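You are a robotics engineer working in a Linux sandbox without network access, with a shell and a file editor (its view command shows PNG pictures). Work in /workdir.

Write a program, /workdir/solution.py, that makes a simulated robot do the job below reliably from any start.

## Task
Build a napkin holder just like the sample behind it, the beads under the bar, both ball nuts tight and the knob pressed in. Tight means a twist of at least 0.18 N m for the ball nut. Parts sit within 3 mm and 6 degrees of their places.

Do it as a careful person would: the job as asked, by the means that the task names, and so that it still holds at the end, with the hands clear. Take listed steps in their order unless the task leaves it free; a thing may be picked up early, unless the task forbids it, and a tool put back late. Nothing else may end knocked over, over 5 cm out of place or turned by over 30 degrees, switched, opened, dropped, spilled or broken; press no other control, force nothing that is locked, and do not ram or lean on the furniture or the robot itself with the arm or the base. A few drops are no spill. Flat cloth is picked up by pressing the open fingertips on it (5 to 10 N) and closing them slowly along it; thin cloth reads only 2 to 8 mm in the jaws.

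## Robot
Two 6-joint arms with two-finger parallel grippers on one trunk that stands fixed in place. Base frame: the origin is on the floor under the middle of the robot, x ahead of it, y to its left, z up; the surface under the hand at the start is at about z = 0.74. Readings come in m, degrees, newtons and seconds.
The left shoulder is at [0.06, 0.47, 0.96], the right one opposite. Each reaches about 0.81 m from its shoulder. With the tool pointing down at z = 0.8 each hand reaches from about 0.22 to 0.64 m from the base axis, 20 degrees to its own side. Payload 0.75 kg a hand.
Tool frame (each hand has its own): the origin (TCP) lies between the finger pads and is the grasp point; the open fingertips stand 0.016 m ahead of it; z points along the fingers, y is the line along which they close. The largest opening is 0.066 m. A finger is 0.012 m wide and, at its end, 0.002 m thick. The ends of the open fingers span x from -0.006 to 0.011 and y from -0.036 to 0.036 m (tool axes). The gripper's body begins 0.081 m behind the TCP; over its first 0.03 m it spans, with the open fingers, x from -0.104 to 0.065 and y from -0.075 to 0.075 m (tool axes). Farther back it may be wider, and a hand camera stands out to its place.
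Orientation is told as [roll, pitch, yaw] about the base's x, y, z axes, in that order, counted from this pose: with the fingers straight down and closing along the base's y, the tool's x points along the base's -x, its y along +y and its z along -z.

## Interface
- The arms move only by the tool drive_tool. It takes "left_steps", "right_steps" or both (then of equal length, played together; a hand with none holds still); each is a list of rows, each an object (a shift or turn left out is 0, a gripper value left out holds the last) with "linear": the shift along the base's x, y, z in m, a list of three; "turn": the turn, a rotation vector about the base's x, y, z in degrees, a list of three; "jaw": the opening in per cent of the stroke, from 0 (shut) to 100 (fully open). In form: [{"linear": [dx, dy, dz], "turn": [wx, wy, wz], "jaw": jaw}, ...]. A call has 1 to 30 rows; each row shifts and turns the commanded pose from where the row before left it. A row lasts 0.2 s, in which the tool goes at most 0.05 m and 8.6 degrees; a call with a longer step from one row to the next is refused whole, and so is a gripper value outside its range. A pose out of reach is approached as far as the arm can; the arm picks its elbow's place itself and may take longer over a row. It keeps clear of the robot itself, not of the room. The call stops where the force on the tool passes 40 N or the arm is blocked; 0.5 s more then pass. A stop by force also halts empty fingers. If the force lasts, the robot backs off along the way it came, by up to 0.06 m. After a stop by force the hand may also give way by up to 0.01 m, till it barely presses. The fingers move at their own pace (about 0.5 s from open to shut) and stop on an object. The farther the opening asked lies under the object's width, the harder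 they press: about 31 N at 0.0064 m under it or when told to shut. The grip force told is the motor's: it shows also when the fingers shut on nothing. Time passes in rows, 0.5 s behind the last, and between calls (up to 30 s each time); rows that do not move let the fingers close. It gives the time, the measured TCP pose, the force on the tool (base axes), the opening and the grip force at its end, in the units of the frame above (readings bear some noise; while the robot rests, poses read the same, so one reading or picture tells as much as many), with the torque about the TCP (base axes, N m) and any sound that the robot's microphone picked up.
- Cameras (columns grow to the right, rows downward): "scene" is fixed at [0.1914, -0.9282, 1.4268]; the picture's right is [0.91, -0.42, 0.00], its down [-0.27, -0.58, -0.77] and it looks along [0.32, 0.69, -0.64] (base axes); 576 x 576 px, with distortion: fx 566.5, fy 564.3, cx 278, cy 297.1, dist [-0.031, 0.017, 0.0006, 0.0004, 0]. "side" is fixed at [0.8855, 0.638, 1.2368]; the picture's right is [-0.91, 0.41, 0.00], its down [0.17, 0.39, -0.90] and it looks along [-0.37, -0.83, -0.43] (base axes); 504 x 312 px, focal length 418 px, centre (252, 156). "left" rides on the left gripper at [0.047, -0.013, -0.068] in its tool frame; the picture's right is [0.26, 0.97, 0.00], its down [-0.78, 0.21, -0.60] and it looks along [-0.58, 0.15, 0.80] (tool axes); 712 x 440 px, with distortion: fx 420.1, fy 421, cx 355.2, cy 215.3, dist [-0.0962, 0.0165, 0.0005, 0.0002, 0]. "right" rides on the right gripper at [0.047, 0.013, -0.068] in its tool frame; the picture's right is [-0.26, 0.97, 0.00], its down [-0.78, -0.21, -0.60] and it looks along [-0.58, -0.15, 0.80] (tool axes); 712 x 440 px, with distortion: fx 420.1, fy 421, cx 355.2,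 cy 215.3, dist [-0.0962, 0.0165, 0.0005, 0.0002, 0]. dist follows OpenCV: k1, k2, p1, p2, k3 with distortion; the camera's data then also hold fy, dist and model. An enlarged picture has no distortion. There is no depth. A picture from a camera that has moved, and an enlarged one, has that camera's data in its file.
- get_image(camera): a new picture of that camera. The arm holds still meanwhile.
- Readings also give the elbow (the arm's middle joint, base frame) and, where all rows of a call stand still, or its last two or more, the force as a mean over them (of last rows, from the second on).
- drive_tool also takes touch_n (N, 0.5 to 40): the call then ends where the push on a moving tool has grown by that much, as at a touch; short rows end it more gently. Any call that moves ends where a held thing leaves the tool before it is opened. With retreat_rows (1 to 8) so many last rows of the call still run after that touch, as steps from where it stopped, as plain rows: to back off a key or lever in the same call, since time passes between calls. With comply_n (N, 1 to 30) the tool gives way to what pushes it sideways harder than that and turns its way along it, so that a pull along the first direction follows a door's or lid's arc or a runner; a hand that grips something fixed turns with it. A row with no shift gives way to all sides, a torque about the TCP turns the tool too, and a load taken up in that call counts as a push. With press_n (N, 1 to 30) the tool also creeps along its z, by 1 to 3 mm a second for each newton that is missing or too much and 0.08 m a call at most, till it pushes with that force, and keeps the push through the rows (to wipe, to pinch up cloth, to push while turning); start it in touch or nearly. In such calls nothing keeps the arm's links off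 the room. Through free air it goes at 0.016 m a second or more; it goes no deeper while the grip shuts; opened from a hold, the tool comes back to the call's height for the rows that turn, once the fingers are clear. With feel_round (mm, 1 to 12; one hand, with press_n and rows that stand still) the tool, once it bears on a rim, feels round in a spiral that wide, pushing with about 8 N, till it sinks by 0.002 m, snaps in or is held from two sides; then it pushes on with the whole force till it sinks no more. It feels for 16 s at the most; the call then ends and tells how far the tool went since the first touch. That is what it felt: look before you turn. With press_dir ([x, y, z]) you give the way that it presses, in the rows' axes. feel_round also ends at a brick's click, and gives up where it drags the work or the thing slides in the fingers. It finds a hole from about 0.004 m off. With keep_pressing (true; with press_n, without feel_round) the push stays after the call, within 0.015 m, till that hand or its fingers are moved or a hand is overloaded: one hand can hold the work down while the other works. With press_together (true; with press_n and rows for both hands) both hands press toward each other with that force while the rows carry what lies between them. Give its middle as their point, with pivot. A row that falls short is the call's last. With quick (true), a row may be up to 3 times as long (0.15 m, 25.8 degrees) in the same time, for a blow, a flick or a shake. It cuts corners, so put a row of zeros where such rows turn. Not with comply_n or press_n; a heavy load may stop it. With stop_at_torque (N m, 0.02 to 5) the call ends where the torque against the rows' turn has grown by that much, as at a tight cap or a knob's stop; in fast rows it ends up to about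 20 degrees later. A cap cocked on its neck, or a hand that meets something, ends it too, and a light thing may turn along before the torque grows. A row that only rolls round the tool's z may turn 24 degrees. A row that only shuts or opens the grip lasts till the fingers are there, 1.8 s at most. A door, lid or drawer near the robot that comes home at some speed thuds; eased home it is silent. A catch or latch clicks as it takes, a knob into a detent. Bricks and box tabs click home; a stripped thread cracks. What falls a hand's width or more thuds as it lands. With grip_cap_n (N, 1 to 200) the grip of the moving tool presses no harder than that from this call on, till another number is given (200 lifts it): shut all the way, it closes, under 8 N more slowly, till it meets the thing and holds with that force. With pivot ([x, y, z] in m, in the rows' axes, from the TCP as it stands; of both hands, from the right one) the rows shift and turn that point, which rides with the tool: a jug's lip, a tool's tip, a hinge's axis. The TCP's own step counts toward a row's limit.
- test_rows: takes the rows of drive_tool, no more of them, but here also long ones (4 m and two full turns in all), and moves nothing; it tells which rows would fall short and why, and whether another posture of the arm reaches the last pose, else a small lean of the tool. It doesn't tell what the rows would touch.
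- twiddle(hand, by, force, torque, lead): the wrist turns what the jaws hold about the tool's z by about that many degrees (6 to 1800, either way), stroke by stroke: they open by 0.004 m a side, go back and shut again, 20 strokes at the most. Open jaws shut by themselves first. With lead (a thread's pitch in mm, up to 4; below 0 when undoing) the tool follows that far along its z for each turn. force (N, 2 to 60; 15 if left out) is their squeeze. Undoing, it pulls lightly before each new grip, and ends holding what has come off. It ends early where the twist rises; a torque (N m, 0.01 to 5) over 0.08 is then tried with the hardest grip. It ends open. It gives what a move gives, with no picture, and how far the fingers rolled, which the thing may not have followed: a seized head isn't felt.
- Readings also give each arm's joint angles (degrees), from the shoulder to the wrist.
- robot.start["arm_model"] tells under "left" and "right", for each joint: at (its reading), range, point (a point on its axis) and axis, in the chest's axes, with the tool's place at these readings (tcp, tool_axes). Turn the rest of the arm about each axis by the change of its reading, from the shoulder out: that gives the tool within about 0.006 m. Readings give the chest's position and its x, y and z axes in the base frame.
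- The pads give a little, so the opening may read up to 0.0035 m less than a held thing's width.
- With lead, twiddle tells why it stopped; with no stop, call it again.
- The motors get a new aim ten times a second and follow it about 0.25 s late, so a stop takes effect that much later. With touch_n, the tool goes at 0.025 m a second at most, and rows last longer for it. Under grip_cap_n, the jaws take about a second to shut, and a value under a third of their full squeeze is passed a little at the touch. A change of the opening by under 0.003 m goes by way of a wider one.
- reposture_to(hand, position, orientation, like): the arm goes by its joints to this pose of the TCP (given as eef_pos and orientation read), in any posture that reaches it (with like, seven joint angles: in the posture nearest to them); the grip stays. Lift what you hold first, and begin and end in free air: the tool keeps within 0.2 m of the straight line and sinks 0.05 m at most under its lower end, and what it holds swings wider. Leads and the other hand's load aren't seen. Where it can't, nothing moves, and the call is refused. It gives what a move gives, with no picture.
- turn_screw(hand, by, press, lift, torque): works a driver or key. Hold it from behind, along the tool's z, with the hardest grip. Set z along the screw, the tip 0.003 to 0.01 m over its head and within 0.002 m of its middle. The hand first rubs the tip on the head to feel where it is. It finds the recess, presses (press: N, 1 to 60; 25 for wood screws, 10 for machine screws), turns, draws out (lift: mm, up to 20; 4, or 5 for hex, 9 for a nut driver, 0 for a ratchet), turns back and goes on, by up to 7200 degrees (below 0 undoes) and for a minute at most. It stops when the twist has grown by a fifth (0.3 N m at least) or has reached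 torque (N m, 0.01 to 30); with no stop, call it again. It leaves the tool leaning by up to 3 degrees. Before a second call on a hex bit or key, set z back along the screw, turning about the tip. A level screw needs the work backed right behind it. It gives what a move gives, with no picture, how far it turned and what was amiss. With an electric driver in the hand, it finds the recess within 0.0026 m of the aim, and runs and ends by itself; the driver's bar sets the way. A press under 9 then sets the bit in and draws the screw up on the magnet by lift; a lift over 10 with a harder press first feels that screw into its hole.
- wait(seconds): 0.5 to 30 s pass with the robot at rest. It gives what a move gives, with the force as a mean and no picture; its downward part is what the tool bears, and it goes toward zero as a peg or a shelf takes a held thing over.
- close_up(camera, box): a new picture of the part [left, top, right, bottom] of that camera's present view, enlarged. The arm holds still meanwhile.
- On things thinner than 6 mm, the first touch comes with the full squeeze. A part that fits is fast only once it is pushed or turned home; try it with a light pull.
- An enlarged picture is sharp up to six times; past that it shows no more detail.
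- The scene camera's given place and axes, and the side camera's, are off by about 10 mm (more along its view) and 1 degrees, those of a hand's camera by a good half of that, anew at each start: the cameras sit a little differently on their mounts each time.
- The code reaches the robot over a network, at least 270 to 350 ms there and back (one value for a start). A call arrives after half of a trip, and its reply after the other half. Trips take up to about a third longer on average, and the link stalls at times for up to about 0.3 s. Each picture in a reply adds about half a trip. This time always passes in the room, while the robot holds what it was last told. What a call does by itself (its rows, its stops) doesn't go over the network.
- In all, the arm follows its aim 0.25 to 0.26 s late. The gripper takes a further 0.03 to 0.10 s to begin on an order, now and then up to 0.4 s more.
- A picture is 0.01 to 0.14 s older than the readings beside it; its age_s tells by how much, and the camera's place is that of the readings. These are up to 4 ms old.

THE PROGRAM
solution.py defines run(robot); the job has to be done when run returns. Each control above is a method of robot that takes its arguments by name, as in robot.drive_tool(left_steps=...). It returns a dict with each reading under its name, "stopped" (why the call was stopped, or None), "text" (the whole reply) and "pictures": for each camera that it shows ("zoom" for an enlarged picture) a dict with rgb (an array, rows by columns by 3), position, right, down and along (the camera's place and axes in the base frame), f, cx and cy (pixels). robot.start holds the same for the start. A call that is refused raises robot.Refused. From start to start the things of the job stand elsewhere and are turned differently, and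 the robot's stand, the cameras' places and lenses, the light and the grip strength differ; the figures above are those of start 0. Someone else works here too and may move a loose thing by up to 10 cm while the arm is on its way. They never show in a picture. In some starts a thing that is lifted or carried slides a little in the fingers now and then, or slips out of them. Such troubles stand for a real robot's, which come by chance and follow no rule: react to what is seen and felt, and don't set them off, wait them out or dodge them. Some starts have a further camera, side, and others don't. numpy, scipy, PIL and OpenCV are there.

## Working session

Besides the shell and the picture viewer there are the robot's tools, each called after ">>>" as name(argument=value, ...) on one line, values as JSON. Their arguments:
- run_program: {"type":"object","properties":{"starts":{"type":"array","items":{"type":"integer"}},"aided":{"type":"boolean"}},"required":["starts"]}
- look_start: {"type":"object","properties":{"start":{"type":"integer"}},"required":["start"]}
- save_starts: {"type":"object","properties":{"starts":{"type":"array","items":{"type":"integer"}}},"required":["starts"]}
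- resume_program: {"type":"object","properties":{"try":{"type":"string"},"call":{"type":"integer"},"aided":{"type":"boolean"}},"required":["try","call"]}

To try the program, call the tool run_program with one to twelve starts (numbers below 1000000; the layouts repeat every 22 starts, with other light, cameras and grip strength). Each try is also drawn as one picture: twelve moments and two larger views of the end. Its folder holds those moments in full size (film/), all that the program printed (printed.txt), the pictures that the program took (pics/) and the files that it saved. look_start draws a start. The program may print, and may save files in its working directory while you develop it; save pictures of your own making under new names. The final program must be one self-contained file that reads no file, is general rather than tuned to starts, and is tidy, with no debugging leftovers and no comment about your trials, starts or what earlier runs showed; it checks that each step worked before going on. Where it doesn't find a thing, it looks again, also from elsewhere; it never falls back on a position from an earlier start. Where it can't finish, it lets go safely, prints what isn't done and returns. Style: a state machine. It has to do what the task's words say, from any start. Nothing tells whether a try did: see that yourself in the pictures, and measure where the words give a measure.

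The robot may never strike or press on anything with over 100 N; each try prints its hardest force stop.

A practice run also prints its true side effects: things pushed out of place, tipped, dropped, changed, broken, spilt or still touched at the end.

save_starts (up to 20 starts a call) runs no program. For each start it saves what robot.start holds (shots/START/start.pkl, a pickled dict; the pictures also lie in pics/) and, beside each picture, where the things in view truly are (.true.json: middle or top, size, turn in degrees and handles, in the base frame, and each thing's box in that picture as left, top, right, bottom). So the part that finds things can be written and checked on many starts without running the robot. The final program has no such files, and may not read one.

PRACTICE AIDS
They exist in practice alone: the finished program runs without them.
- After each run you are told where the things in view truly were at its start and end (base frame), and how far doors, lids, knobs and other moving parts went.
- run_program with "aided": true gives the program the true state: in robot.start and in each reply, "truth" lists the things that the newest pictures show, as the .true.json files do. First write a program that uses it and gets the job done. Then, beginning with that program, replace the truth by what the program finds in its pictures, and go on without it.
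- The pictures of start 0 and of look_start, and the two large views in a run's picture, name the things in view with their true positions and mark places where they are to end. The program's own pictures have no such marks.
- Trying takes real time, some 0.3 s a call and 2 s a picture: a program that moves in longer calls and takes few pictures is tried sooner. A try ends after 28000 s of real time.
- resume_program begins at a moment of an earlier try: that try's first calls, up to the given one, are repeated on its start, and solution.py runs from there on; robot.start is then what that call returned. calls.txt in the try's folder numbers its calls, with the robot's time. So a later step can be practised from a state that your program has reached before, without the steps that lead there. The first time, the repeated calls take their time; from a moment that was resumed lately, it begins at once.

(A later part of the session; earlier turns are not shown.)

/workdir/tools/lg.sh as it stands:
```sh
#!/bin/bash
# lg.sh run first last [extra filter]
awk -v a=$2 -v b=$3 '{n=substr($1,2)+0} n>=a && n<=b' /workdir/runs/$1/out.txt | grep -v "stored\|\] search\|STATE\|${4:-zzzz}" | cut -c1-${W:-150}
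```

View /workdir/view/out.png

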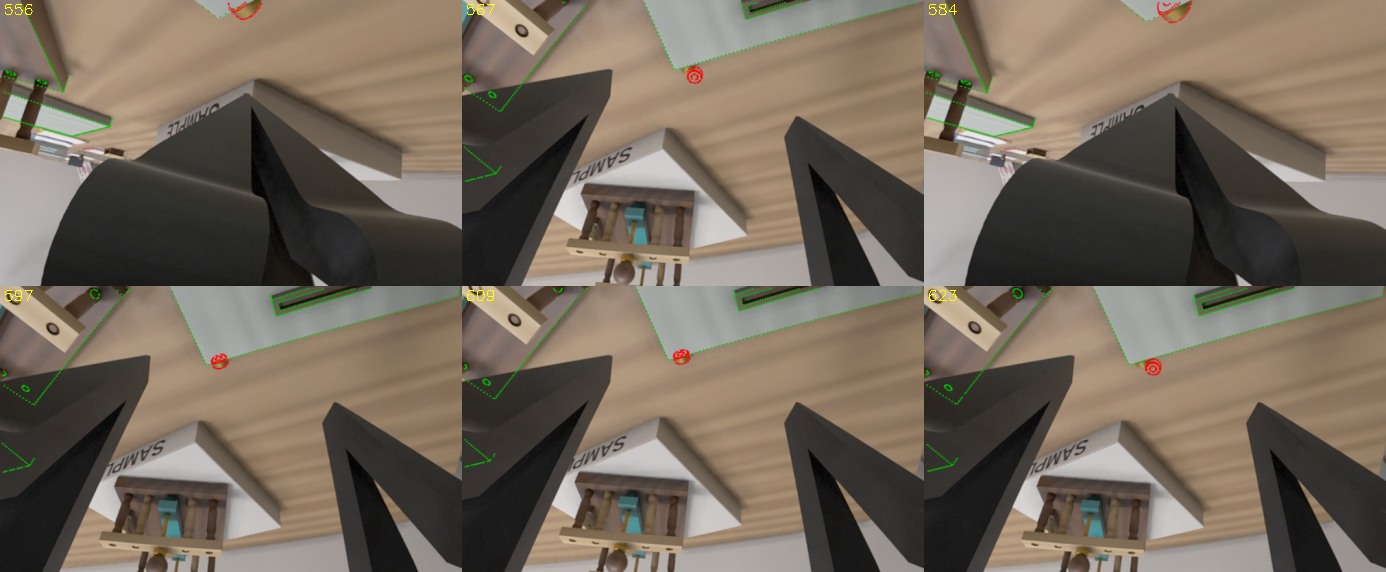

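```bash
cd /workdir/tools; K=0.5 python3 t_f.py 026_start15 4 1058 1063 1067 1076 1085 1090 1099 1104 1113 1122 1127 1156 1161 1168 1177 1186; python3 t_calls.py 026_start15 1059 1100 x | cut -c1-200
```

```text
1059 r 1 cmd [0. 0. 0.] [0 0 0] got [ 0.3 -0.1 -0.1] q [  54.4   42.4   63.4    1.4   72.  -162.7] F [3.7 3.3 0.6] w22.5 t2041.5 
     ["right joints allow a turn about the tool's z of: [330.0, -10.0]"]
1060 r 17 cmd [0. 0. 0.] [   6.1   23.2 -323.1] got [-1.8  0.9 -0.5] q [54.6 42.3 63.5  1.4 71.8 77.6] F [ 0.5 -0.1  0.8] w22.5 t2045.4 stopped in row 14 (right hand): the torque grew by the amount as
     ["right joints allow a turn about the tool's z of: [90.0, -250.0]", 'stopped in row 14 (right hand): the torque grew by the amount asked; the commanded pose is now the measured one']
1061 r 1 cmd [0. 0. 0.] [0 0 0] got [0.3 0.7 0. ] q [54.6 42.4 63.5  1.4 71.6 77.3] F [1.2 0.5 0. ] w36.9 t2046.7 
     ["right joints allow a turn about the tool's z of: [90.0, -250.0]"]
1062 r 11 cmd [0. 0. 0.] [ -5.3 -17.6 238.6] got [-1.2 -0.4 -1.8] q [  54.6   42.3   63.9    1.7   71.4 -161.9] F [-0.5  0.   0.4] w36.9 t2049.8 
     ["right joints allow a turn about the tool's z of: [330.0, -10.0]"]
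1064 r 5 cmd [-2.   0.1 11.4] [-1.3  1.   0.5] got [ 3.4  0.8 21.4] q [  54.3   42.    60.2    1.8   75.9 -163.4] F [0.9 1.2 1.3] w36.9 t2052.3 
     ["right joints allow a turn about the tool's z of: [330.0, -10.0]"]
1065 r 6 cmd [  0.1  -0.  -20.2] [0. 0. 0.] got [ -0.7  -0.3 -20.5] q [  54.3   43.1   62.3    1.9   72.7 -163.3] F [0.9 0.8 1.7] w36.9 t2054.4 
     ["right joints allow a turn about the tool's z of: [330.0, -10.0]"]
1066 r 1 cmd [3.7 0.8 7.7] [ 0.8 -0.6 -0.1] got [-0.5 -0.2 -0.4] q [  54.3   43.1   62.3    2.    72.8 -163.3] F [-1.8 -2.3  1.2] w36.9 t2055.5 
     ["right joints allow a turn about the tool's z of: [330.0, -10.0]"]
1068 r 1 cmd [0. 0. 0.] [0 0 0] got [0.7 0.1 0. ] q [  54.3   43.1   62.3    1.9   72.6 -163.3] F [0.5 0.2 0.7] w23.7 t2057.5 
     ["right joints allow a turn about the tool's z of: [330.0, -10.0]"]
1069 r 25 cmd [0. 0. 0.] [  0.7   3.3 -49.9] got [0.2 0.  0.1] q [  54.3   43.1   62.3    1.8   72.6 -161.9] F [1.7 1.2 0.4] w23.7 t2058.8 stopped in row 3 (right hand): the torque grew by the amount 
     ["right joints allow a turn about the tool's z of: [330.0, -10.0]", 'stopped in row 3 (right hand): the torque grew by the amount asked; the commanded pose is now the measured one']
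1070 r 2 cmd [-1.8 -2.7 -7.9] [-0.9  0.6  0. ] got [ 0.1  0.1 -0.1] q [  54.3   43.1   62.3    1.8   72.5 -162.2] F [1.4 1.8 6.7] w23.7 t2060.1 
     ["right joints allow a turn about the tool's z of: [330.0, -10.0]"]
1071 r 1 cmd [0. 0. 0.] [-0.   0.1 -2. ] got [0. 0. 0.] q [  54.3   43.1   62.3    1.8   72.5 -161.4] F [1.1 0.7 4.5] w23.7 t2061.2 
     ["right joints allow a turn about the tool's z of: [330.0, -10.0]"]
1072 r 18 cmd [0. 0. 0.] [ -0.1   1.4 -27. ] got [ 0.  -0.5 -0.6] q [  54.3   43.1   62.5    1.7   72.4 -133.5] F [4.  1.4 3.9] w22.8 t2066.0 
     ["right joints allow a turn about the tool's z of: [300.0, -40.0]"]
1073 r 1 cmd [3.5 3.8 8.8] [ 1.2 -1.2  0.6] got [-0.2 -0.3  0.4] q [  54.3   43.1   62.3    1.7   72.7 -133.4] F [-4.7 -6.3 -2.8] w22.6 t2067.1 
     ["right joints allow a turn about the tool's z of: [310.0, -40.0]"]
1074 r 1 cmd [0. 0. 0.] [0 0 0] got [ 1.7  2.3 -0.1] q [  54.3   43.2   62.3    1.7   72.  -133.7] F [2.1 2.7 0.4] w36.7 t2068.3 
     ["right joints allow a turn about the tool's z of: [310.0, -40.0]"]
1075 r 2 cmd [0. 0. 0.] [-0.5 -2.1 28.2] got [-0.9 -1.1  0.1] q [  54.3   43.1   62.3    1.8   72.3 -161.6] F [-0.4 -0.9  0. ] w36.7 t2069.6 
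     ["right joints allow a turn about the tool's z of: [330.0, -10.0]"]
1077 r 1 cmd [0. 0. 0.] [0 0 0] got [0.5 0.5 0. ] q [  54.3   43.1   62.3    1.7   72.1 -161.8] F [0.5 1.3 0.3] w22.7 t2071.6 
     ["right joints allow a turn about the tool's z of: [330.0, -10.0]"]
1078 r 25 cmd [0. 0. 0.] [  0.8   3.7 -49.9] got [ 0.6 -0.5  0.1] q [  54.3   43.1   62.3    1.5   72.2 -160.5] F [0.  1.4 0.8] w22.7 t2072.9 stopped in row 3 (right hand): the torque grew by the amou
     ["right joints allow a turn about the tool's z of: [330.0, -10.0]", 'stopped in row 3 (right hand): the torque grew by the amount asked; the commanded pose is now the measured one']
1079 r 2 cmd [-1.9 -2.7 -8. ] [-0.9  0.6  0. ] got [ 0.   0.  -0.1] q [  54.2   43.1   62.3    1.6   72.1 -160.8] F [2.1 1.7 6.2] w22.6 t2074.2 
     ["right joints allow a turn about the tool's z of: [330.0, -10.0]"]
1080 r 1 cmd [0. 0. 0.] [ 0.   0.1 -2. ] got [0. 0. 0.] q [  54.2   43.1   62.3    1.5   72.1 -160.1] F [1.5 1.8 5.4] w22.6 t2075.3 
     ["right joints allow a turn about the tool's z of: [330.0, -10.0]"]
1081 r 18 cmd [0. 0. 0.] [  0.3   1.4 -27. ] got [ 2.3 -1.  -0.2] q [  54.1   43.1   62.4    1.2   71.9 -133.1] F [2.7 0.4 4.2] w22.6 t2082.9 
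     ["right joints allow a turn about the tool's z of: [300.0, -40.0]"]
1082 r 1 cmd [4.9 3.2 9.4] [ 1.3 -1.2  1.5] got [0.3 0.3 0. ] q [  54.1   43.1   62.4    1.2   71.7 -133.2] F [1.  0.7 2.1] w22.6 t2084.0 
     ["right joints allow a turn about the tool's z of: [310.0, -40.0]"]
1083 r 1 cmd [0. 0. 0.] [0 0 0] got [0.1 1.7 0. ] q [  54.1   43.1   62.5    1.5   71.3 -133.6] F [2.  2.1 0.2] w36.6 t2085.2 
     ["right joints allow a turn about the tool's z of: [310.0, -40.0]"]
1084 r 2 cmd [0. 0. 0.] [-0.9 -2.2 28.3] got [-0.4 -0.3  0. ] q [  54.1   43.1   62.5    1.6   71.5 -161.7] F [-0.6 -0.7 -0.8] w36.6 t2086.5 
     ["right joints allow a turn about the tool's z of: [330.0, -10.0]"]
1086 r 5 cmd [-8.  -0.6 11.9] [-1.5  1.5  1.1] got [-3.1 -0.7 19.8] q [  54.2   42.1   60.4    1.8   75.5 -163.4] F [0.9 0.2 1.4] w36.6 t2089.0 
     ["right joints allow a turn about the tool's z of: [330.0, -10.0]"]
1087 r 5 cmd [  0.1  -0.  -18.3] [0. 0. 0.] got [ -1.    1.2 -17.6] q [  54.4   43.    62.1    1.9   72.6 -163.3] F [0.2 0.2 1.9] w36.6 t2090.9 
     ["right joints allow a turn about the tool's z of: [330.0, -10.0]"]
1088 r 2 cmd [ 0. -0. -1.] [0. 0. 0.] got [ 0.1 -0.2 -0.7] q [  54.4   43.1   62.2    1.9   72.5 -163.3] F [1.1 0.4 1.2] w36.6 t2092.2 
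     ["right joints allow a turn about the tool's z of: [330.0, -10.0]"]
1089 r 1 cmd [2.9 2.4 9.2] [ 1.  -0.8  0. ] got [-0.5  0.5  2.1] q [  54.4   43.1   61.6    2.    73.2 -163.3] F [-4.  -5.5  0.5] w36.6 t2093.2 
     ["right joints allow a turn about the tool's z of: [330.0, -10.0]"]
1091 r 1 cmd [0. 0. 0.] [0 0 0] got [ 0.4 -0.3  0.2] q [  54.3   43.1   61.6    1.9   73.2 -163.3] F [-2.2 -3.2 -0.1] w24.0 t2095.1 
     ["right joints allow a turn about the tool's z of: [330.0, -10.0]"]
1092 r 25 cmd [0. 0. 0.] [  0.8   3.4 -49.9] got [1.6 0.2 0.1] q [  54.3   43.2   61.5    1.8   72.9 -146.4] F [-0.5 -0.4  0.6] w23.1 t2099.2 stopped in row 10 (right hand): the torque grew by the amo
     ["right joints allow a turn about the tool's z of: [320.0, -20.0]", 'stopped in row 10 (right hand): the torque grew by the amount asked; the commanded pose is now the measured one']
1093 r 2 cmd [ -3.   -4.4 -13. ] [-1.5  1.   0. ] got [-0.1 -0.1 -0.1] q [  54.3   42.9   62.1    1.8   72.4 -146.8] F [3.1 4.2 7.5] w23.1 t2100.6 
     ["right joints allow a turn about the tool's z of: [320.0, -20.0]"]
1094 r 1 cmd [0. 0. 0.] [ 0.   0.1 -2. ] got [-0.3 -0.2 -0.1] q [  54.3   42.9   62.1    1.7   72.5 -145.8] F [-0.2 -0.9  4.6] w23.1 t2101.7 
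     ["right joints allow a turn about the tool's z of: [320.0, -30.0]"]
1095 r 18 cmd [0. 0. 0.] [  0.1   1.5 -27. ] got [ 3.3 -2.  -0.9] q [  54.    43.    62.1    1.5   72.3 -119.2] F [3.3 1.2 6.7] w22.6 t2108.2 
     ["right joints allow a turn about the tool's z of: [290.0, -50.0]"]
1096 r 1 cmd [ 5.7  1.8 12.3] [ 1.4 -1.4  1.5] got [0.2 0.  0.1] q [  53.9   43.    62.1    1.5   72.3 -120. ] F [3.6 4.4 0.1] w22.5 t2109.2 
     ["right joints allow a turn about the tool's z of: [290.0, -50.0]"]
1097 r 1 cmd [0. 0. 0.] [0 0 0] got [-0.4  0.  -0.2] q [  53.9   43.    62.1    1.6   72.3 -120. ] F [2.3 3.8 1. ] w36.9 t2110.5 
     ["right joints allow a turn about the tool's z of: [290.0, -50.0]"]
1098 r 2 cmd [0. 0. 0.] [-1.1 -3.4 41.9] got [ 0.1 -1.5 -0.1] q [  53.9   42.9   62.2    1.4   72.6 -161.8] F [-0.9 -1.5 -0.2] w36.9 t2111.9 
     ["right joints allow a turn about the tool's z of: [330.0, -10.0]"]
1100 r 5 cmd [-8.1  0.2  9.6] [-1.7  1.2  1.6] got [-5.6  0.7 16.5] q [  54.4   42.1   60.5    1.4   76.  -163.2] F [-0.9 -1.1  1.8] w36.9 t2114.4 
     ["right joints allow a turn about the tool's z of: [330.0, -10.0]"]
```

View /workdir/view/out.png

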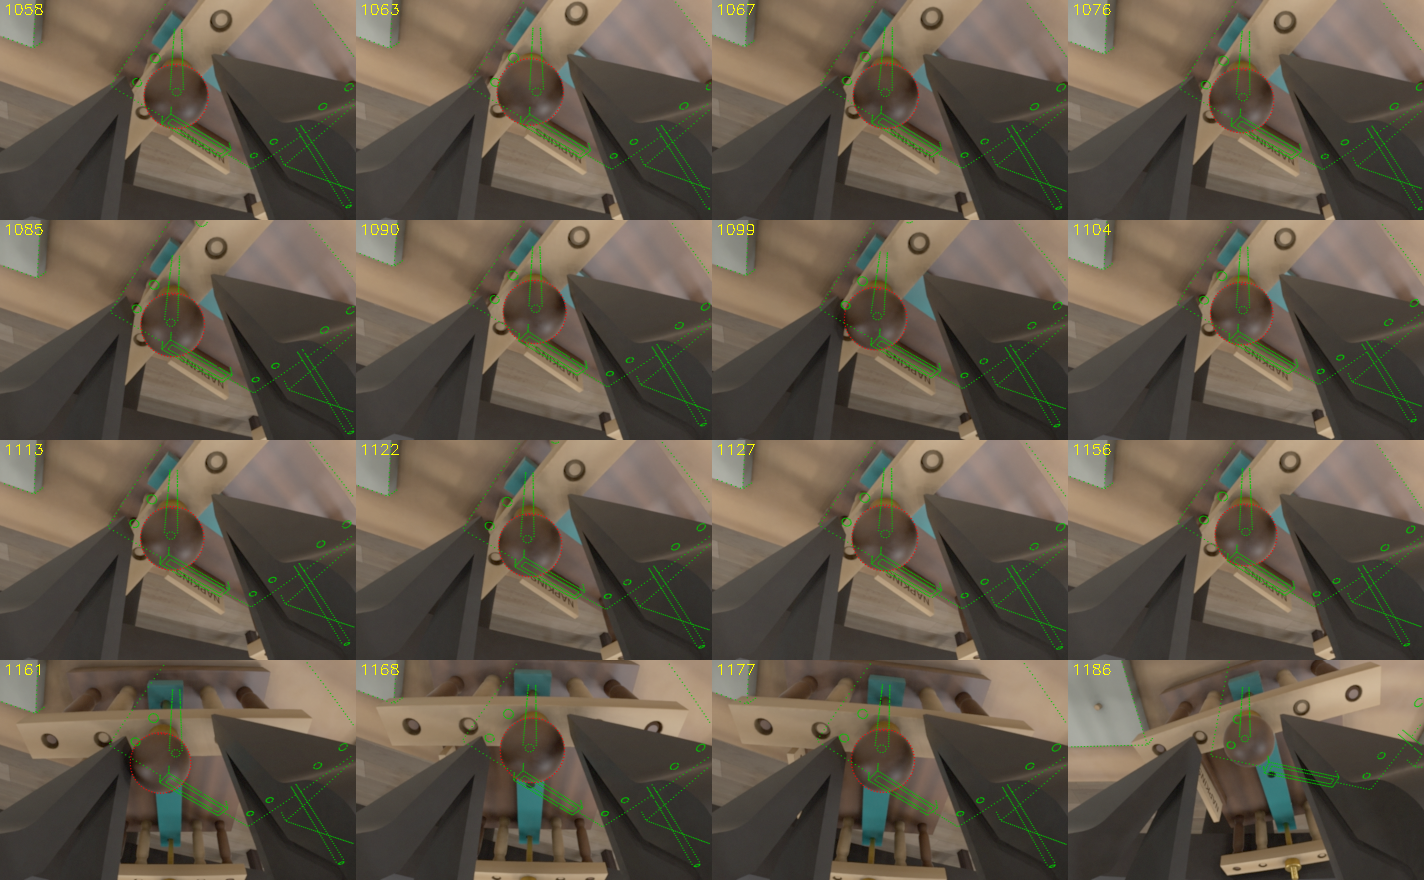

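```bash
cd /workdir; for r in runs/02[2346]_start*; do if grep -q "twist" $r/out.txt; then echo $r $(grep -m3 "\] grip " $r/out.txt | awk '{print $4}' | tr '\n' ' ') ; grep "twist" $r/out.txt | python3 -c "
import sys,re
o=[]
for l in sys.stdin:
    m=re.match(r'\[(\d+)\] twist (\S+) (\w+) q6 (\S+) \[([^\]]*)\]',l)
    z=m.group(5).split()[2]
    o.append({'0.1':'s','0.12':'n','0.21':'T'}.get(m.group(2),m.group(2))+('!' if m.group(3)=='True' else '')+z+('@'+m.group(4) if m.group(3)=='True' else ''))
print('   ',' '.join(o))
"; fi; done
```

```text
runs/022_start1 23.9
runs/022_start18 33.1
runs/022_start28 23.7
runs/026_start0 30.8 31.2 30.9
    s0.09 s0.07 s0.05 s0.06 s0.07 s!-0.16@85 n!0.@-154 T0.19 n!-0.25@-160 T0.36 n!-0.12@-160 T0.34 n!-0.03@-162 T0.27 n!-0.15@-160 T0.42 s!-0.18@-158 n!-0.22@-159 T!-0.15@-141 s0.05 s0.02 s0.03 s0.07 s0.08 s!-0.18@66 n!-0.04@-145 T0.35 n!-0.05@-156 T0.31 n!-0.23@-150 T!-0.02@-130
runs/026_start10 32.9 32.9 32.4
    s0.02 s0.06 s0.05 s0.01 s0.02 s!-0.18@88 n!-0.13@-159 T0.38 n!-0.13@-161 T0.24 n!-0.16@-161 T0.32 n!-0.32@-160 T0.44 n!-0.26@-157 T!-0.01@-148 s0.03 s0.04 s-0.01 s0.07 s0.04 s!-0.21@69 n!-0.08@-151 T0.41 n!-0.27@-160 T0.36 n!-0.31@-160 T!0.03@-139
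runs/026_start15 32.7 33.7 32.6
    s0.09 s0.06 s0.07 s0.03 s0.09 s!-0.18@78 n!-0.15@-162 T0.08 n!-0.19@-160 T0.46 n!-0.22@-146 T0.29 n!-0.17@-161 T0.32 n!-0.15@-156 T0.37 s!-0.33@-93 n!-0.2@-160 T0.37 n!-0.28@-160 T!-0.05@-137 s0.09 s0.08 s0.05 s0.06 s0.1 s!-0.16@69 n!-0.15@-141 T0.32 n!-0.26@-160 T0.42 n!-0.21@-161 T0.42 n!-0.15@-161 T0.27 n!-0.05@-162 T0.51
runs/026_start4 33.0 33.0 33.2
    s0.1 s0.06 s0.07 s-0.01 s0.05 s!-0.2@82 n!0.01@-160 T0.3 n!-0.16@-161 T0.36 n!-0.17@-162 T0.44 n!-0.22@-162 T!-0.05@-137 s0.07 s0.04 s0.06 s0.08 s0.06 s!-0.15@64 n!-0.13@-145 T0.36 n!-0.12@-156 T0.29 n!-0.14@-148 T!-0.09@-126
  File "<string>", line 6, in <module>
    z=m.group(5).split()[2]
      ^^^^^^^
AttributeError: 'NoneType' object has no attribute 'group'
Traceback (most recent call last):
  File "<string>", line 6, in <module>
    z=m.group(5).split()[2]
      ^^^^^^^
AttributeError: 'NoneType' object has no attribute 'group'
Traceback (most recent call last):
  File "<string>", line 6, in <module>
    z=m.group(5).split()[2]
      ^^^^^^^
AttributeError: 'NoneType' object has no attribute 'group'
```

```bash
cd /workdir; python3 - <<'EOF'
import cv2,numpy as np
ims=[]
for s in (0,4,10):
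    im=cv2.imread(f'runs/026_start{s}/film.png'); ims.append(cv2.resize(im[600:1000,100:560],None,fx=1.15,fy=1.15))
cv2.imwrite('view/out.png',np.hstack(ims))
EOF
ls runs/026_start0/film; cat runs/026_start0/printed.txt; ls exp
```

```text
00_0s.png
01_51s.png
02_119s.png
03_264s.png
04_412s.png
05_617s.png
06_854s.png
07_1051s.png
08_1293s.png
09_1616s.png
10_1987s.png
11_2340s.png
the bar cannot be put there as it is held
the left hand ran into something
a rail is not where it was
the fingers did not close on the rail
a rail is not where it was
the ball nut does not come tight
calib.py
common.py
d1.py
d2.py
d3.py
d4.py
e1.py
e2.py
e3.py
e4.py
empty.py
k1.py
n1.py
n2.py
n3.py
s1.py
self.npy
world11.pkl
world12.pkl
world13.pkl
world14.pkl
world15.pkl
world16.pkl
world17.pkl
world18.pkl
world19.pkl
world20.pkl
world21.pkl
world3.pkl
```

View /workdir/view/out.png

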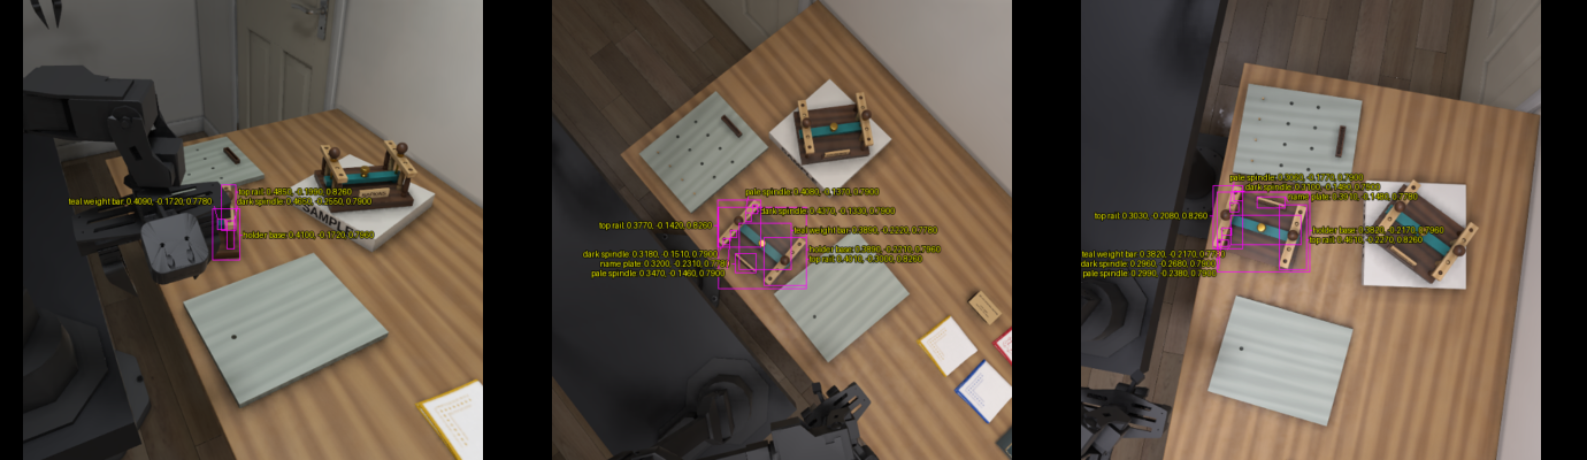

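```bash
cd /workdir; F="confirm\|\] go"; W=140 tools/lg.sh 026_start0 150 170 "$F"; echo; W=140 tools/lg.sh 026_start0 268 281 "$F"; echo;  W=140 tools/lg.sh 026_start4 143 156 "$F"; echo; W=140 tools/lg.sh 026_start4 458 520 "$F\|look"
```

```text
[152] in [-0.46  1.36  0.19 -0.07  0.1   0.13] [-2.5  5.5  3.9]
[156] look left base 0.90/238/4
[156] inspect bead 0.84 0.84/94 [-0.3   0.11  0.49 -0.2   0.12  0.01]
[156] CHECK bead 0.5
[156] MOVE bar right 0.8/0.8 True [ 0.63 -0.47  0.76] [ 0.44 -0.16  0.78]
[160] look right
[160] refind bar 0.94 0.96/188 [-2.04  1.9   0.95 -0.47 -0.53  0.27]
[160]   other 1.00 0.95 0.96/187 [-2.57  2.17  2.1  -0.19 -0.2   0.22]
[161]   settle 0 [ 0.48  0.62 -0.67] [ 0.19 -0.03  0.24]
[162] down [-1.4  -0.09 -0.08 -0.05  0.15 -0.35] [ 2.1 -0.4  1.3]
[163] grip 23.0 31.4 [-2.2   0.29 -1.24  0.05  0.3  -0.42] [ 0.4 -0.5  3.2]
[164] lift [-2.36  0.3  18.81 -0.01  0.82 -0.41] [ 2.2 -0.5 -2.5]
[164] TROUBLE the bar cannot be put there as it is held
[166] look right base 0.91/129/1 tray 1.00/86/0
[166] MOVE bar right 0.0/4.1 False [ 0.37 -0.18  1.02] [ 0.5  -0.48  0.76]
[168] look right
[168] hold bar [(0.93, 143)] [ 0.73  0.36 -0.96 -0.06 -0.05 -0.45]
[169]   settle 0 [-0.    0.36 -0.07] [-0.07  0.08  0.48]

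[268] sink [-0.54  0.16 -1.56] [ 2.1 -0.4  3.6] 0.0
[269] sink [-1.22 -0.92 -4.3 ] [0.8 0.5 1.3] 2.5
[270] in [-1.34 -0.28  0.53 -0.18  0.35  0.23] [ 1.2 -0.4  1.7]
[270] before [ 345.25 -178.25  815.59]
[271] push [ 345.07 -178.17  815.  ] [ 2.9  1.1 11. ]
[275] look right base 0.93/337/10
[275] inspect pale spindle 0.87 0.87/129 [-0.11 -0.33 -0.41  0.02  0.04  0.  ]
[275] CHECK pale spindle -0.4
[275] MOVE pale spindle left 0.7/5.4 False [0.55 0.13 0.79] [ 0.37 -0.09  0.79]
[278] look left rack 0.78/130/2
[278] refind pale spindle 0.87 0.87/118 [ 0.22 -0.29  0.13  0.06  0.07 -0.  ]
[280] TROUBLE the left hand ran into something

[143] sink [-1.03 -0.67 -4.85] [-0.1  0.1  1.5] 2.5
[144] in [-0.9  -0.7  -0.06 -0.09  0.15  0.09] [ 1.3 -0.9  2.4]
[144] before [ 397.76 -291.89  814.28]
[145] push [ 397.61 -291.68  813.95] [ 2.5 -0.2 12.1]
[149] look right base 0.97/107/0
[149] inspect pale spindle 0.90 0.90/100 [ 0.21  0.16 -0.17 -0.02  0.2   0.  ]
[149] CHECK pale spindle -0.2
[149] MOVE pale spindle right 1.9/2.6 True [0.49 0.08 0.79] [ 0.46 -0.27  0.79]
[152] look right rack 0.75/121/2
[152] refind pale spindle 0.93 0.93/151 [ 0.48 -0.03 -0.02  0.09 -0.04 -0.  ]
[155] TROUBLE the right hand ran into something

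[458] inspect collar 0.89 0.89/110 [-0.07 -0.37 -0.57 -0.41 -0.62 -0.01]
[458] CHECK collar -0.6
[458] MOVE collar left 0.0/4.9 False [0.26 0.19 0.74] [0.36 0.05 0.76]
[461] refind collar 0.41 0.42/108 [-1.53 -0.58  0.07  1.97 -0.11  0.05]
[461]   other 0.65 0.42 0.42/111 [-1.61 -0.65  0.27  0.06 -0.03  0.68]
[461] TROUBLE a collar is not where it was
[478] inspect collar 0.00 0.00/0 [0. 0. 0. 0. 0. 0.]
[478] MOVE collar left 0.1/5.0 False [0.25 0.19 0.74] [0.36 0.05 0.76]
[480] refind collar 0.40 0.42/111 [ 1.35 -1.26  0.09  2.51 -0.76  0.01]
[480]   other 0.62 0.39 0.39/111 [ 1.27 -1.36  0.19  0.09 -0.01  0.68]
[480] TROUBLE a collar is not where it was
[495] inspect collar 0.00 0.00/0 [0. 0. 0. 0. 0. 0.]
[495] MOVE collar left 0.1/4.9 False [0.26 0.2  0.74] [0.36 0.05 0.76]
[497] refind collar 0.41 0.42/110 [-0.55 -2.88  0.08  1.39  0.09  0.03]
[497]   other 0.70 0.42 0.42/111 [-0.6  -2.89  0.21  0.05  0.03  0.82]
[497] TROUBLE a collar is not where it was
[510] MOVE collar left 2.5/9.2 False [0.25 0.19 0.75] [ 0.3  -0.04  0.75]
[512] refind collar 0.68 0.72/118 [ 1.3   1.65 -0.19  0.2   0.23 -5.98]
[512]   other 0.74 0.74 0.74/119 [ 1.28  1.85 -0.99  0.06  0.06 -6.76]
[518]   settle 5 [-0.3  -0.94 -0.84] [-0.22 -0.06 -0.13]
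[519] down [-0.43  2.14 -1.05  0.31  0.1   0.16] [-0.9  1.3  1.2]
[520] grip 14.8 32.6 [ 0.23  1.38 -1.65 -0.07  0.02 -0.16] [-0.7  0.7  1.8]
```

```bash
cd /workdir; F="confirm\|\] go"; W=140 tools/lg.sh 026_start5 690 815 "$F\|look"; echo; W=140 tools/lg.sh 026_start10 470 525 "$F\|look"
```

```text
[690] sink [-0.01  0.27 -1.07] [ 0.3 -0.8  1.8] 0.0
[691] sink [ 0.56 -0.01 -1.72] [0.3 0.2 2.4] 2.5
[692] sink [ 0.09 -0.81 -4.26] [-0.3 -1.7  2.2] 5.0
[694] in [ 0.21 -0.99  0.03 -0.07  0.1   0.07] [-1.1 -1.4  2.2]
[694] before [ 409.56 -148.66  797.15]
[695] push [ 409.24 -148.18  796.6 ] [ 3.3  2.5 16.4]
[699] inspect name plate 0.96 0.97/64 [-0.54  0.19 -0.27 -1.22 -2.08  0.23]
[699] CHECK name plate -0.3
[699] MOVE rail right 0.0/0.1 True [ 0.51 -0.32  0.76] [ 0.43 -0.04  0.83]
[702] refind rail 0.99 0.99/173 [-1.83  0.44  0.19 -0.08  0.12 -0.28]
[702]   other 1.00 0.99 0.99/173 [-1.95  0.47  0.37 -0.1   0.15 -0.28]
[706]   settle 3 [ 0.75 -0.11  0.41] [ 0.13 -0.25  0.06]
[708] down [ 1.3   1.07 -0.06  0.05 -0.06  0.06] [-0.2 -1.2  0.5]
[709] grip 21.3 21.7 [ 0.98  0.99 -0.84 -0.    0.    0.1 ] [ 0.1 -2.1  3.6]
[710] lift [ 2.14  2.24 22.88 -0.19  0.01  0.02] [ 1.1  0.7 -3.8]
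[712] hold rail [(0.88, 178)] [-0.5  -0.08  0.67  0.16 -0.41  0.13]
[714] hold rail [(0.88, 179)] [ 0.02  0.03  0.02  0.11  0.03 -0.04]
[718]   settle 4 [ 0.33 -0.29  1.1 ] [ 0.07  0.02 -0.04]
[719] sink [-0.14  1.48  2.21] [ 0.  -0.5  1.9] 0.0
[720] sink [-0.66  0.51 -3.59] [ 0.  -0.8  1.3] 0.0
[724] second [-0.67  0.6   4.76  0.46 -0.62  0.26] [-0.9 -2.2  6.7]
[725] wiggle [-0.57  0.97  5.35  0.33 -0.56  0.85] [-3.7 -5.1  6. ]
[726] wiggle [-0.03  0.86  5.19  0.43 -0.78 -1.14] [-2.6 -2.9  5.5]
[727] wiggle [ 0.21  1.32  5.46  0.41 -0.94  1.87] [-1.8 -3.9  7.4]
[728] wiggle [ 0.21  1.07  4.93  0.71 -0.73 -2.24] [-2.8 -3.7  5.2]
[729] wiggle [ 0.2   0.88  4.83  0.4  -0.71  3.28] [-2.9 -3.7  6.3]
[730] wiggle [ 0.5   1.45  4.89  0.82 -0.9  -3.32] [ 0.3 -0.4  6.8]
[731] wiggle [ 0.61  1.58  4.88  0.61 -1.01 -0.52] [0.2 0.  8.7]
[731] TROUBLE the rail does not go over the spindles
[733] MOVE rail right 0.0/4.1 False [ 0.38 -0.15  1.01] [ 0.48 -0.33  0.76]
[735] hold rail [(0.87, 177)] [-0.09 -0.02  0.13  0.23 -0.01 -0.02]
[736]   settle 0 [ 0.21 -0.57 -0.65] [-0.16  0.2   0.04]
[737] down [-2.    0.44 -0.74  0.18 -0.19 -0.09] [ 0.4 -0.6  2.9]
[740] MOVE rail right 0.0/0.2 True [ 0.48 -0.33  0.76] [ 0.42 -0.05  0.83]
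[743] refind rail 1.00 1.00/172 [ 0.07 -0.16  0.13 -0.22  0.27 -0.06]
[743]   other 1.00 1.00 1.00/172 [ 0.14 -0.14 -0.08 -0.08  0.18 -0.05]
[747]   settle 3 [ 0.14 -0.84  1.54] [-0.11 -0.1  -0.01]
[749] down [ 0.62  1.29  0.69  0.19  0.06 -0.05] [-0.3 -0.6  0.3]
[750] grip 21.5 22.2 [ 0.37  1.18  0.02  0.17  0.11 -0.05] [-0.7 -1.   2.8]
[751] lift [ 3.27  2.43 22.46  0.22  0.17 -0.12] [-0.2  0.  -3.5]
[753] hold rail [(0.86, 172)] [-0.66 -0.05  0.75  0.25 -0.37 -0.05]
[755] hold rail [(0.88, 171)] [-0.09 -0.04  0.2   0.2  -0.04 -0.02]
[761]   settle 6 [0.43 0.42 2.32] [ 0.08 -0.1  -0.05]
[762] sink [-0.88  0.15 -2.54] [4.6 3.7 0.1] 0.0
[763] sink [-1.89 -1.42 -4.18] [-2.7 -2.7 -1.9] 2.5
[766] second [-0.44  0.27  5.01  0.36 -0.4   0.09] [2.7 3.6 8.1]
[767] wiggle [-0.63  0.09  4.96  0.54 -0.56  0.7 ] [-1.4 -1.4  5.3]
[768] wiggle [-0.44  0.32  4.99  0.42 -0.53 -0.76] [0.7 0.7 8. ]
[769] wiggle [-0.76  0.34  5.3   0.53 -0.42  2.18] [-1.7 -1.6  4.7]
[770] wiggle [-0.48  0.33  5.    0.51 -0.55 -1.86] [3.  2.4 6.1]
[771] wiggle [-1.53 -1.29  2.84  0.12 -0.23  3.1 ] [-3.  -2.6  0.3]
[772] wiggle [-1.65 -0.95  1.24  0.19 -0.3  -3.  ] [1.8 1.8 0. ]
[773] wiggle [-2.28 -1.75 -0.7   0.07 -0.22 -0.36] [2.4 2.6 0.4]
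[773] TROUBLE the rail does not go over the spindles
[775] MOVE rail right 0.0/4.1 False [ 0.38 -0.15  1.01] [ 0.48 -0.33  0.76]
[777] hold rail [(0.85, 172)] [-0.07  0.02 -0.1   0.03  0.1   0.03]
[778]   settle 0 [-0.82 -1.8  -2.13] [-0.3   0.44 -0.05]
[779] down [-0.52  1.34 -0.2   0.18 -0.2  -0.04] [ 0.1 -0.3  0.7]
[782] MOVE rail right 0.3/0.3 True [ 0.48 -0.33  0.76] [ 0.42 -0.05  0.83]
[785] refind rail 0.95 0.96/208 [-2.04 -0.64  0.54 -0.26  0.13  0.2 ]
[785]   other 0.99 0.95 0.96/209 [-2.21 -0.66  0.8  -0.1   0.23  0.19]
[789]   settle 3 [ 0.34  0.04 -0.31] [ 0.03 -0.26  0.16]
[791] down [ 1.17  0.69 -0.63  0.07 -0.07 -0.17] [ 0.5 -1.1  2.6]
[792] grip 20.8 21.6 [ 0.94  0.79 -0.93  0.12 -0.09 -0.21] [0.2 0.1 0.8]
[793] lift [ 4.21  1.89 22.32  0.07  0.1  -0.21] [ 0.4 -0.3 -2.9]
[795] hold rail [(0.88, 194)] [ 0.21 -0.   -0.38 -0.17  0.1   0.18]
[797] hold rail [(0.88, 194)] [ 0.09  0.06 -0.17 -0.12  0.14  0.03]
[805]   settle 7 [0.06 1.3  2.9 ] [-0.24  0.25  0.05]
[806] sink [-0.11  1.23 -2.26] [0.6 0.7 0.9] 0.0
[807] sink [-0.65  0.62 -4.99] [0.2 1.1 0.8] 2.5
[810] second [-0.76  0.32  3.52  0.4  -0.32  0.02] [1.  1.2 2. ]
[811] sink [-0.74  0.57 -3.43] [ 0.7 -0.5  1.5] 0.0
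[812] sink [-1.33 -0.08 -5.36] [1.4 1.2 1.3] 2.5
[814] in [-1.22  0.11  0.7   0.36 -0.28  0.  ] [0.3 0.3 7.4]
[814] before [407.39 -55.05 836.56]
[815] push [406.78 -55.84 830.72] [ 3.3  4.6 15.5]

[470]   settle 2 [ 0.11 -0.38  0.42] [ 0.02  0.18 -0.25]
[471] down [-0.58  0.7   0.51  0.07 -0.14  0.22] [ 0.3 -0.2  1.7]
[472] grip 21.4 33.0 [-0.7   0.75 -0.19  0.11 -0.14  0.18] [ 1.5 -1.   4.9]
[473] lift [ 1.3   0.58 23.6   0.07 -0.15  0.36] [-0.7  0.2 -3. ]
[475] hold rail [(0.8, 179)] [ 1.2   0.34 -1.34 -0.37  0.8   0.44]
[477] hold rail [(0.82, 177)] [ 0.07  0.05 -0.13 -0.32  0.09  0.01]
[479]   settle 2 [ 0.01 -0.23 -0.24] [-0.02 -0.06  0.  ]
[480] sink [0.06 0.94 0.12] [-0.2 -2.   3.4] 0.0
[481] sink [-0.19  0.32 -3.41] [0.4 0.5 1.2] 2.5
[482] sink [-0.88  0.23 -5.26] [ 1.9 -0.3  1.7] 5.0
[486] second [ 1.68  0.9   6.07  0.21 -0.34 -0.06] [ 0.1 -2.2 13.4]
[487] wiggle [ 2.52  0.72  6.04  0.29 -0.51  0.68] [-1.6 -2.4 13.4]
[488] wiggle [ 3.52  0.97  6.31  0.44 -0.82 -1.1 ] [ 2.2 -0.7 13.7]
[489] wiggle [ 2.67  0.79  6.26  0.33 -0.63  1.98] [ 1.6 -1.1 13.1]
[490] wiggle [ 3.88  1.05  5.99  0.53 -1.02 -2.28] [ 1.8  0.1 14.1]
[491] wiggle [ 2.56  0.74  6.14  0.32 -0.63  3.08] [-1.3 -2.4 13.1]
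[492] wiggle [ 3.47  1.13  6.06  0.59 -0.9  -3.6 ] [ 1.7 -1.3 15.2]
[493] wiggle [ 2.6   0.89  6.1   0.42 -0.68 -0.32] [ 1.1 -0.3 13.6]
[493] TROUBLE the rail does not go over the spindles
[495] MOVE rail right 0.0/4.1 False [ 0.31 -0.26  1.02] [ 0.5  -0.36  0.75]
[497] hold rail [(0.82, 179)] [ 0.24  0.06 -1.11 -0.17  0.47  0.25]
[498]   settle 0 [2.09 1.43 1.81] [-0.09 -0.39  0.16]
[502] down [-3.26 -1.66  1.81  0.07  0.45 -0.03] [-4.3 -1.9 14.9]
[505] MOVE rail right 0.0/0.2 True [ 0.5  -0.36  0.75] [ 0.47 -0.21  0.83]
[508] refind rail 0.94 0.94/190 [ 1.54 -0.46  0.05 -0.74  0.09  0.49]
[508]   other 0.99 0.94 0.94/191 [ 1.51 -0.4   0.07 -0.09  0.1   0.49]
[511]   settle 2 [-0.36 -0.19  0.18] [-0.34  0.11 -0.23]
[512] down [ 0.64  0.77  0.01  0.41 -0.14  0.27] [-0.4 -0.1  2. ]
[513] grip 21.1 33.0 [ 0.72  0.32 -0.09  0.36 -0.16  0.1 ] [-0.6 -1.1  2.7]
[514] lift [ 2.91  2.18 21.89  0.4  -0.02  0.69] [-1.1 -0.3 -2.9]
[516] hold rail [(0.8, 160), (0.77, 169)] [ 1.25  0.34 -1.38  0.15  0.39  0.3 ]
[518] hold rail [(0.81, 161)] [ 0.23  0.08 -0.31 -0.58  0.16  0.14]
[521]   settle 3 [-0.14 -0.33 -0.43] [-0.16  0.12 -0.01]
[522] sink [0.37 0.39 0.78] [ 1.3 -1.9  5.5] 0.0
[523] sink [-0.86 -0.17 -3.43] [ 1.4 -0.8  1.1] 2.5
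[524] sink [-1.24 -0.56 -5.77] [-0.5 -1.2  1.3] 5.0
```

```bash
cd /workdir; for r in runs/02[46]_start*; do grep -q "\] second" $r/out.txt && echo $r && awk '/\] second/{p=1} p&&/second|\] in |before|\] push|CHECK rail|\] sink/{print} /CHECK rail|TROUBLE/{p=0}' $r/out.txt | cut -c1-90; done; grep -n "def rail_shape" -A12 src/c_shapes.py;  grep -n "def spindle_shape" -A14 src/c_shapes.py; grep -n "ROD_X =\|ROD_TOP" src/c_shapes.py
```

```text
runs/026_start0
[633] second [-1.08 -0.97  3.98  0.17  0.09 -0.15] [1.4 0.4 1. ]
[634] sink [-0.71 -0.69 -2.61] [ 0.4 -0.3  1.8] 0.0
[635] sink [-1.98 -1.93 -7.34] [-2.8 -2.9  2.4] 2.5
[637] in [-2.19 -2.01  0.24 -0.34  0.7  -0.19] [-1.1 -2.8  1.1]
[637] before [ 510.97 -177.05  838.18]
[638] push [ 511.21 -176.93  837.34] [ 4.8  2.2 21.8]
[644] CHECK rail -0.7
[802] second [-1.03 -0.07  0.04  0.    0.15 -0.2 ] [1.6 1.9 2.1]
[803] sink [-1.28 -0.37 -1.83] [2.4 2.  1.7] 2.5
[804] sink [-1.27 -0.34 -2.31] [3.  2.3 2.3] 5.0
[805] sink [-2.24 -1.06 -4.79] [ 1.4 -0.1  3.1] 7.5
[806] in [-2.35 -1.51  0.14 -0.44  0.37 -0.24] [ 0.4 -0.2  3. ]
[806] before [ 353.28 -143.85  835.6 ]
[807] push [ 353.16 -144.    834.7 ] [ 3.8  3.9 20.2]
[811] CHECK rail -0.6
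runs/026_start10
[486] second [ 1.68  0.9   6.07  0.21 -0.34 -0.06] [ 0.1 -2.2 13.4]
[526] second [-1.06 -0.68  2.82 -0.05  0.04 -0.  ] [2.1 0.3 2. ]
[527] sink [-1.13 -0.84 -3.6 ] [2.6 0.6 2.6] 0.0
[531] in [-0.52 -0.91  0.81  0.08 -0.01  0.27] [-0.3 -2.1  9.4]
[531] before [ 468.72 -205.32  838.01]
[532] push [ 468.54 -205.38  837.79] [ 4.1 -0.1 25.6]
[536] CHECK rail 1.1
[562] second [ 0.51  1.02  5.83  0.59 -0.24  0.33] [-2.9 -6.1 22.7]
[569] in [ 0.3   0.56  0.8   0.64  0.06 -2.01] [ 0.2 -0.9  5.2]
[569] before [ 315.52 -248.83  837.83]
[570] push [ 314.56 -249.03  836.7 ] [ 2.3  0.3 21.6]
[574] CHECK rail 0.0
runs/026_start14
[448] second [-1.18  0.67  3.91 -0.12  0.26  0.3 ] [0.6 0.4 1.5]
[449] sink [-1.6   0.15 -5.24] [-0.4 -0.2  0.7] 0.0
[453] in [-0.77  1.25  0.98 -0.01  0.16  0.29] [1.2 1.3 8.4]
[453] before [407.15 -37.57 836.32]
[454] push [407.25 -37.74 836.47] [ 1.8  1.7 23.1]
[458] CHECK rail 1.0
[509] second [-1.42 -1.25  3.94 -0.05 -0.09  0.18] [ 1.9 -1.4  1.6]
[510] sink [-1.52 -1.21 -3.02] [1.7 0.2 1.6] 0.0
[511] sink [-2.34 -1.9  -6.4 ] [-0.6 -1.1  0.8] 2.5
[515] in [-2.58 -0.97  0.82 -0.22  0.29  0.24] [-1.5 -0.6  7.6]
[515] before [ 450.74 -191.19  835.96]
[516] push [ 450.83 -191.15  835.61] [ 1.7  1.8 23.2]
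[523] CHECK rail -0.6
runs/026_start15
[852] second [-1.89  0.02  1.56 -0.09 -0.01  0.06] [1.1 1.7 1. ]
[853] sink [-2.19 -0.28 -3.54] [1.7 1.2 1.8] 0.0
[857] in [-1.31  1.24  1.69  0.3  -0.27  0.1 ] [ 0.7  0.3 10.9]
[857] before [376.98 -41.3  843.32]
[858] push [376.27 -42.4  839.9 ] [ 0.4 -0.8 19.7]
[862] CHECK rail 0.4
[893] second [-1.32  0.11 -2.22 -0.1   0.16 -0.06] [ 0.  -0.2  2.1]
[894] sink [-1.55 -0.09 -3.99] [1.7 1.3 0.6] 2.5
[898] in [-0.87  0.81  1.14  0.24 -0.2  -0.03] [-1.5 -1.4 11.2]
[898] before [ 333.52 -195.96  840.35]
[899] push [ 333.37 -196.18  839.94] [ 1.5 -0.2 21.1]
[905] CHECK rail 0.3
runs/026_start4
[387] second [-1.77 -1.05  4.75 -0.53  0.24 -0.28] [0.1 0.8 1.4]
[388] sink [-1.52 -0.66 -2.98] [0.2 0.1 1.4] 0.0
[389] sink [-1.65 -0.92 -4.53] [ 2.4 -0.3  1.2] 2.5
[390] in [-1.83 -0.99  0.6  -0.27 -0.01 -0.29] [ 1.2 -0.2  1. ]
[390] before [ 374.17 -130.08  837.39]
[391] push [ 374.12 -130.04  836.76] [ 3.6  2.9 20.2]
[395] CHECK rail 0.5
[422] second [-0.31  0.26  3.82  0.02 -0.12  0.01] [0.7 0.6 0.9]
[423] sink [-0.43  0.24 -3.6 ] [ 1.8 -0.2  2.3] 0.0
[424] in [-0.6   0.25  0.14  0.   -0.07  0.02] [1.7 0.6 1.5]
[424] before [ 426.   -280.32  838.9 ]
[425] push [ 425.93 -281.18  837.84] [ 2.4  0.6 19.9]
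[431] CHECK rail -0.4
runs/026_start5
[724] second [-0.67  0.6   4.76  0.46 -0.62  0.26] [-0.9 -2.2  6.7]
[766] second [-0.44  0.27  5.01  0.36 -0.4   0.09] [2.7 3.6 8.1]
[810] second [-0.76  0.32  3.52  0.4  -0.32  0.02] [1.  1.2 2. ]
[811] sink [-0.74  0.57 -3.43] [ 0.7 -0.5  1.5] 0.0
[812] sink [-1.33 -0.08 -5.36] [1.4 1.2 1.3] 2.5
[814] in [-1.22  0.11  0.7   0.36 -0.28  0.  ] [0.3 0.3 7.4]
[814] before [407.39 -55.05 836.56]
[815] push [406.78 -55.84 830.72] [ 3.3  4.6 15.5]
[819] CHECK rail 0.2
[852] second [-1.71 -0.58  4.8  -0.08  0.18 -0.02] [ 1.2 -0.5  4.2]
[853] sink [-1.31 -0.32  4.51] [ 0.  -0.4 14.9] 0.0
[860] in [ 0.33  0.37  3.48  0.17 -0.89 -1.83] [-1.6 -0.9 15.3]
[860] before [ 514.98 -175.5   840.93]
[861] push [ 512.61 -177.65  824.85] [ 3.8  2.6 13. ]
[868] CHECK rail -0.6
80:def rail_shape():
81-    return strip_shape(75, 11, [(0, 3.6), (-31, 4.2), (31, 4.2), (-60, 4.2), (60, 4.2)])
82-
83-
84-def bar_shape():
85-    return strip_shape(94, 12, [(0, 3.6), (-80, 3.8), (80, 3.8)])
86-
87-
88-def plate_shape():
89-    return Shape().box(mm(-35, -3, -14), mm(35, 3, 14))
90-
91-
92-def nut_shape():
44:def spindle_shape():
45-    half = [(6.45, 13.3), (6.15, 15.3), (5, 19.4), (6.15, 23.4), (6.5, 25.4), (6.5, 30)]
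46-    tenon = [(4, 30), (4, 39), (2.5, 40.5)]
47-    shape = Shape().round(mm(*[(r, -z) for r, z in half[::-1]], *half))
48-    shape.round(mm(*tenon)).round(mm(*[(r, -z) for r, z in tenon[::-1]]))
49-    for k in (-1, 1):
50-        shape.circle(mm(0, 0, 30 * k), 6.5 * MM, k).circle(mm(0, 0, 40.5 * k), 2.5 * MM, k, n=10)
51-        shape.post(6.5 * MM, 24.5 * MM * k, 30 * MM * k)
52-    return shape.post(6.5 * MM, -15 * MM, 15 * MM).post(5.3 * MM, -25 * MM, 25 * MM).post(4 * MM, -40 * MM, 40 * MM)
53-
54-
55-def collar_shape():
56-    shape = Shape().round(mm((7.3, -4), (8, -3.3), (8, 3.3), (7.3, 4)), step=0.0007)
57-    for k in (-1, 1):
58-        shape.circle(mm(0, 0, 4 * k), 3.5 * MM, k, hole=True)
8:ROD_X, ROD_TOP = 80 * MM, 91.5 * MM
31:        shape.round(mm((2.75, 2), (2.75, 90.5), (1.8, 91.5)), (x, 0, 0), 0.002).post(2.9 * MM, 0, ROD_TOP, (x, 0, 0))
32:        shape.circle(vec(x, 0, ROD_TOP), 1.8 * MM, n=10)
```

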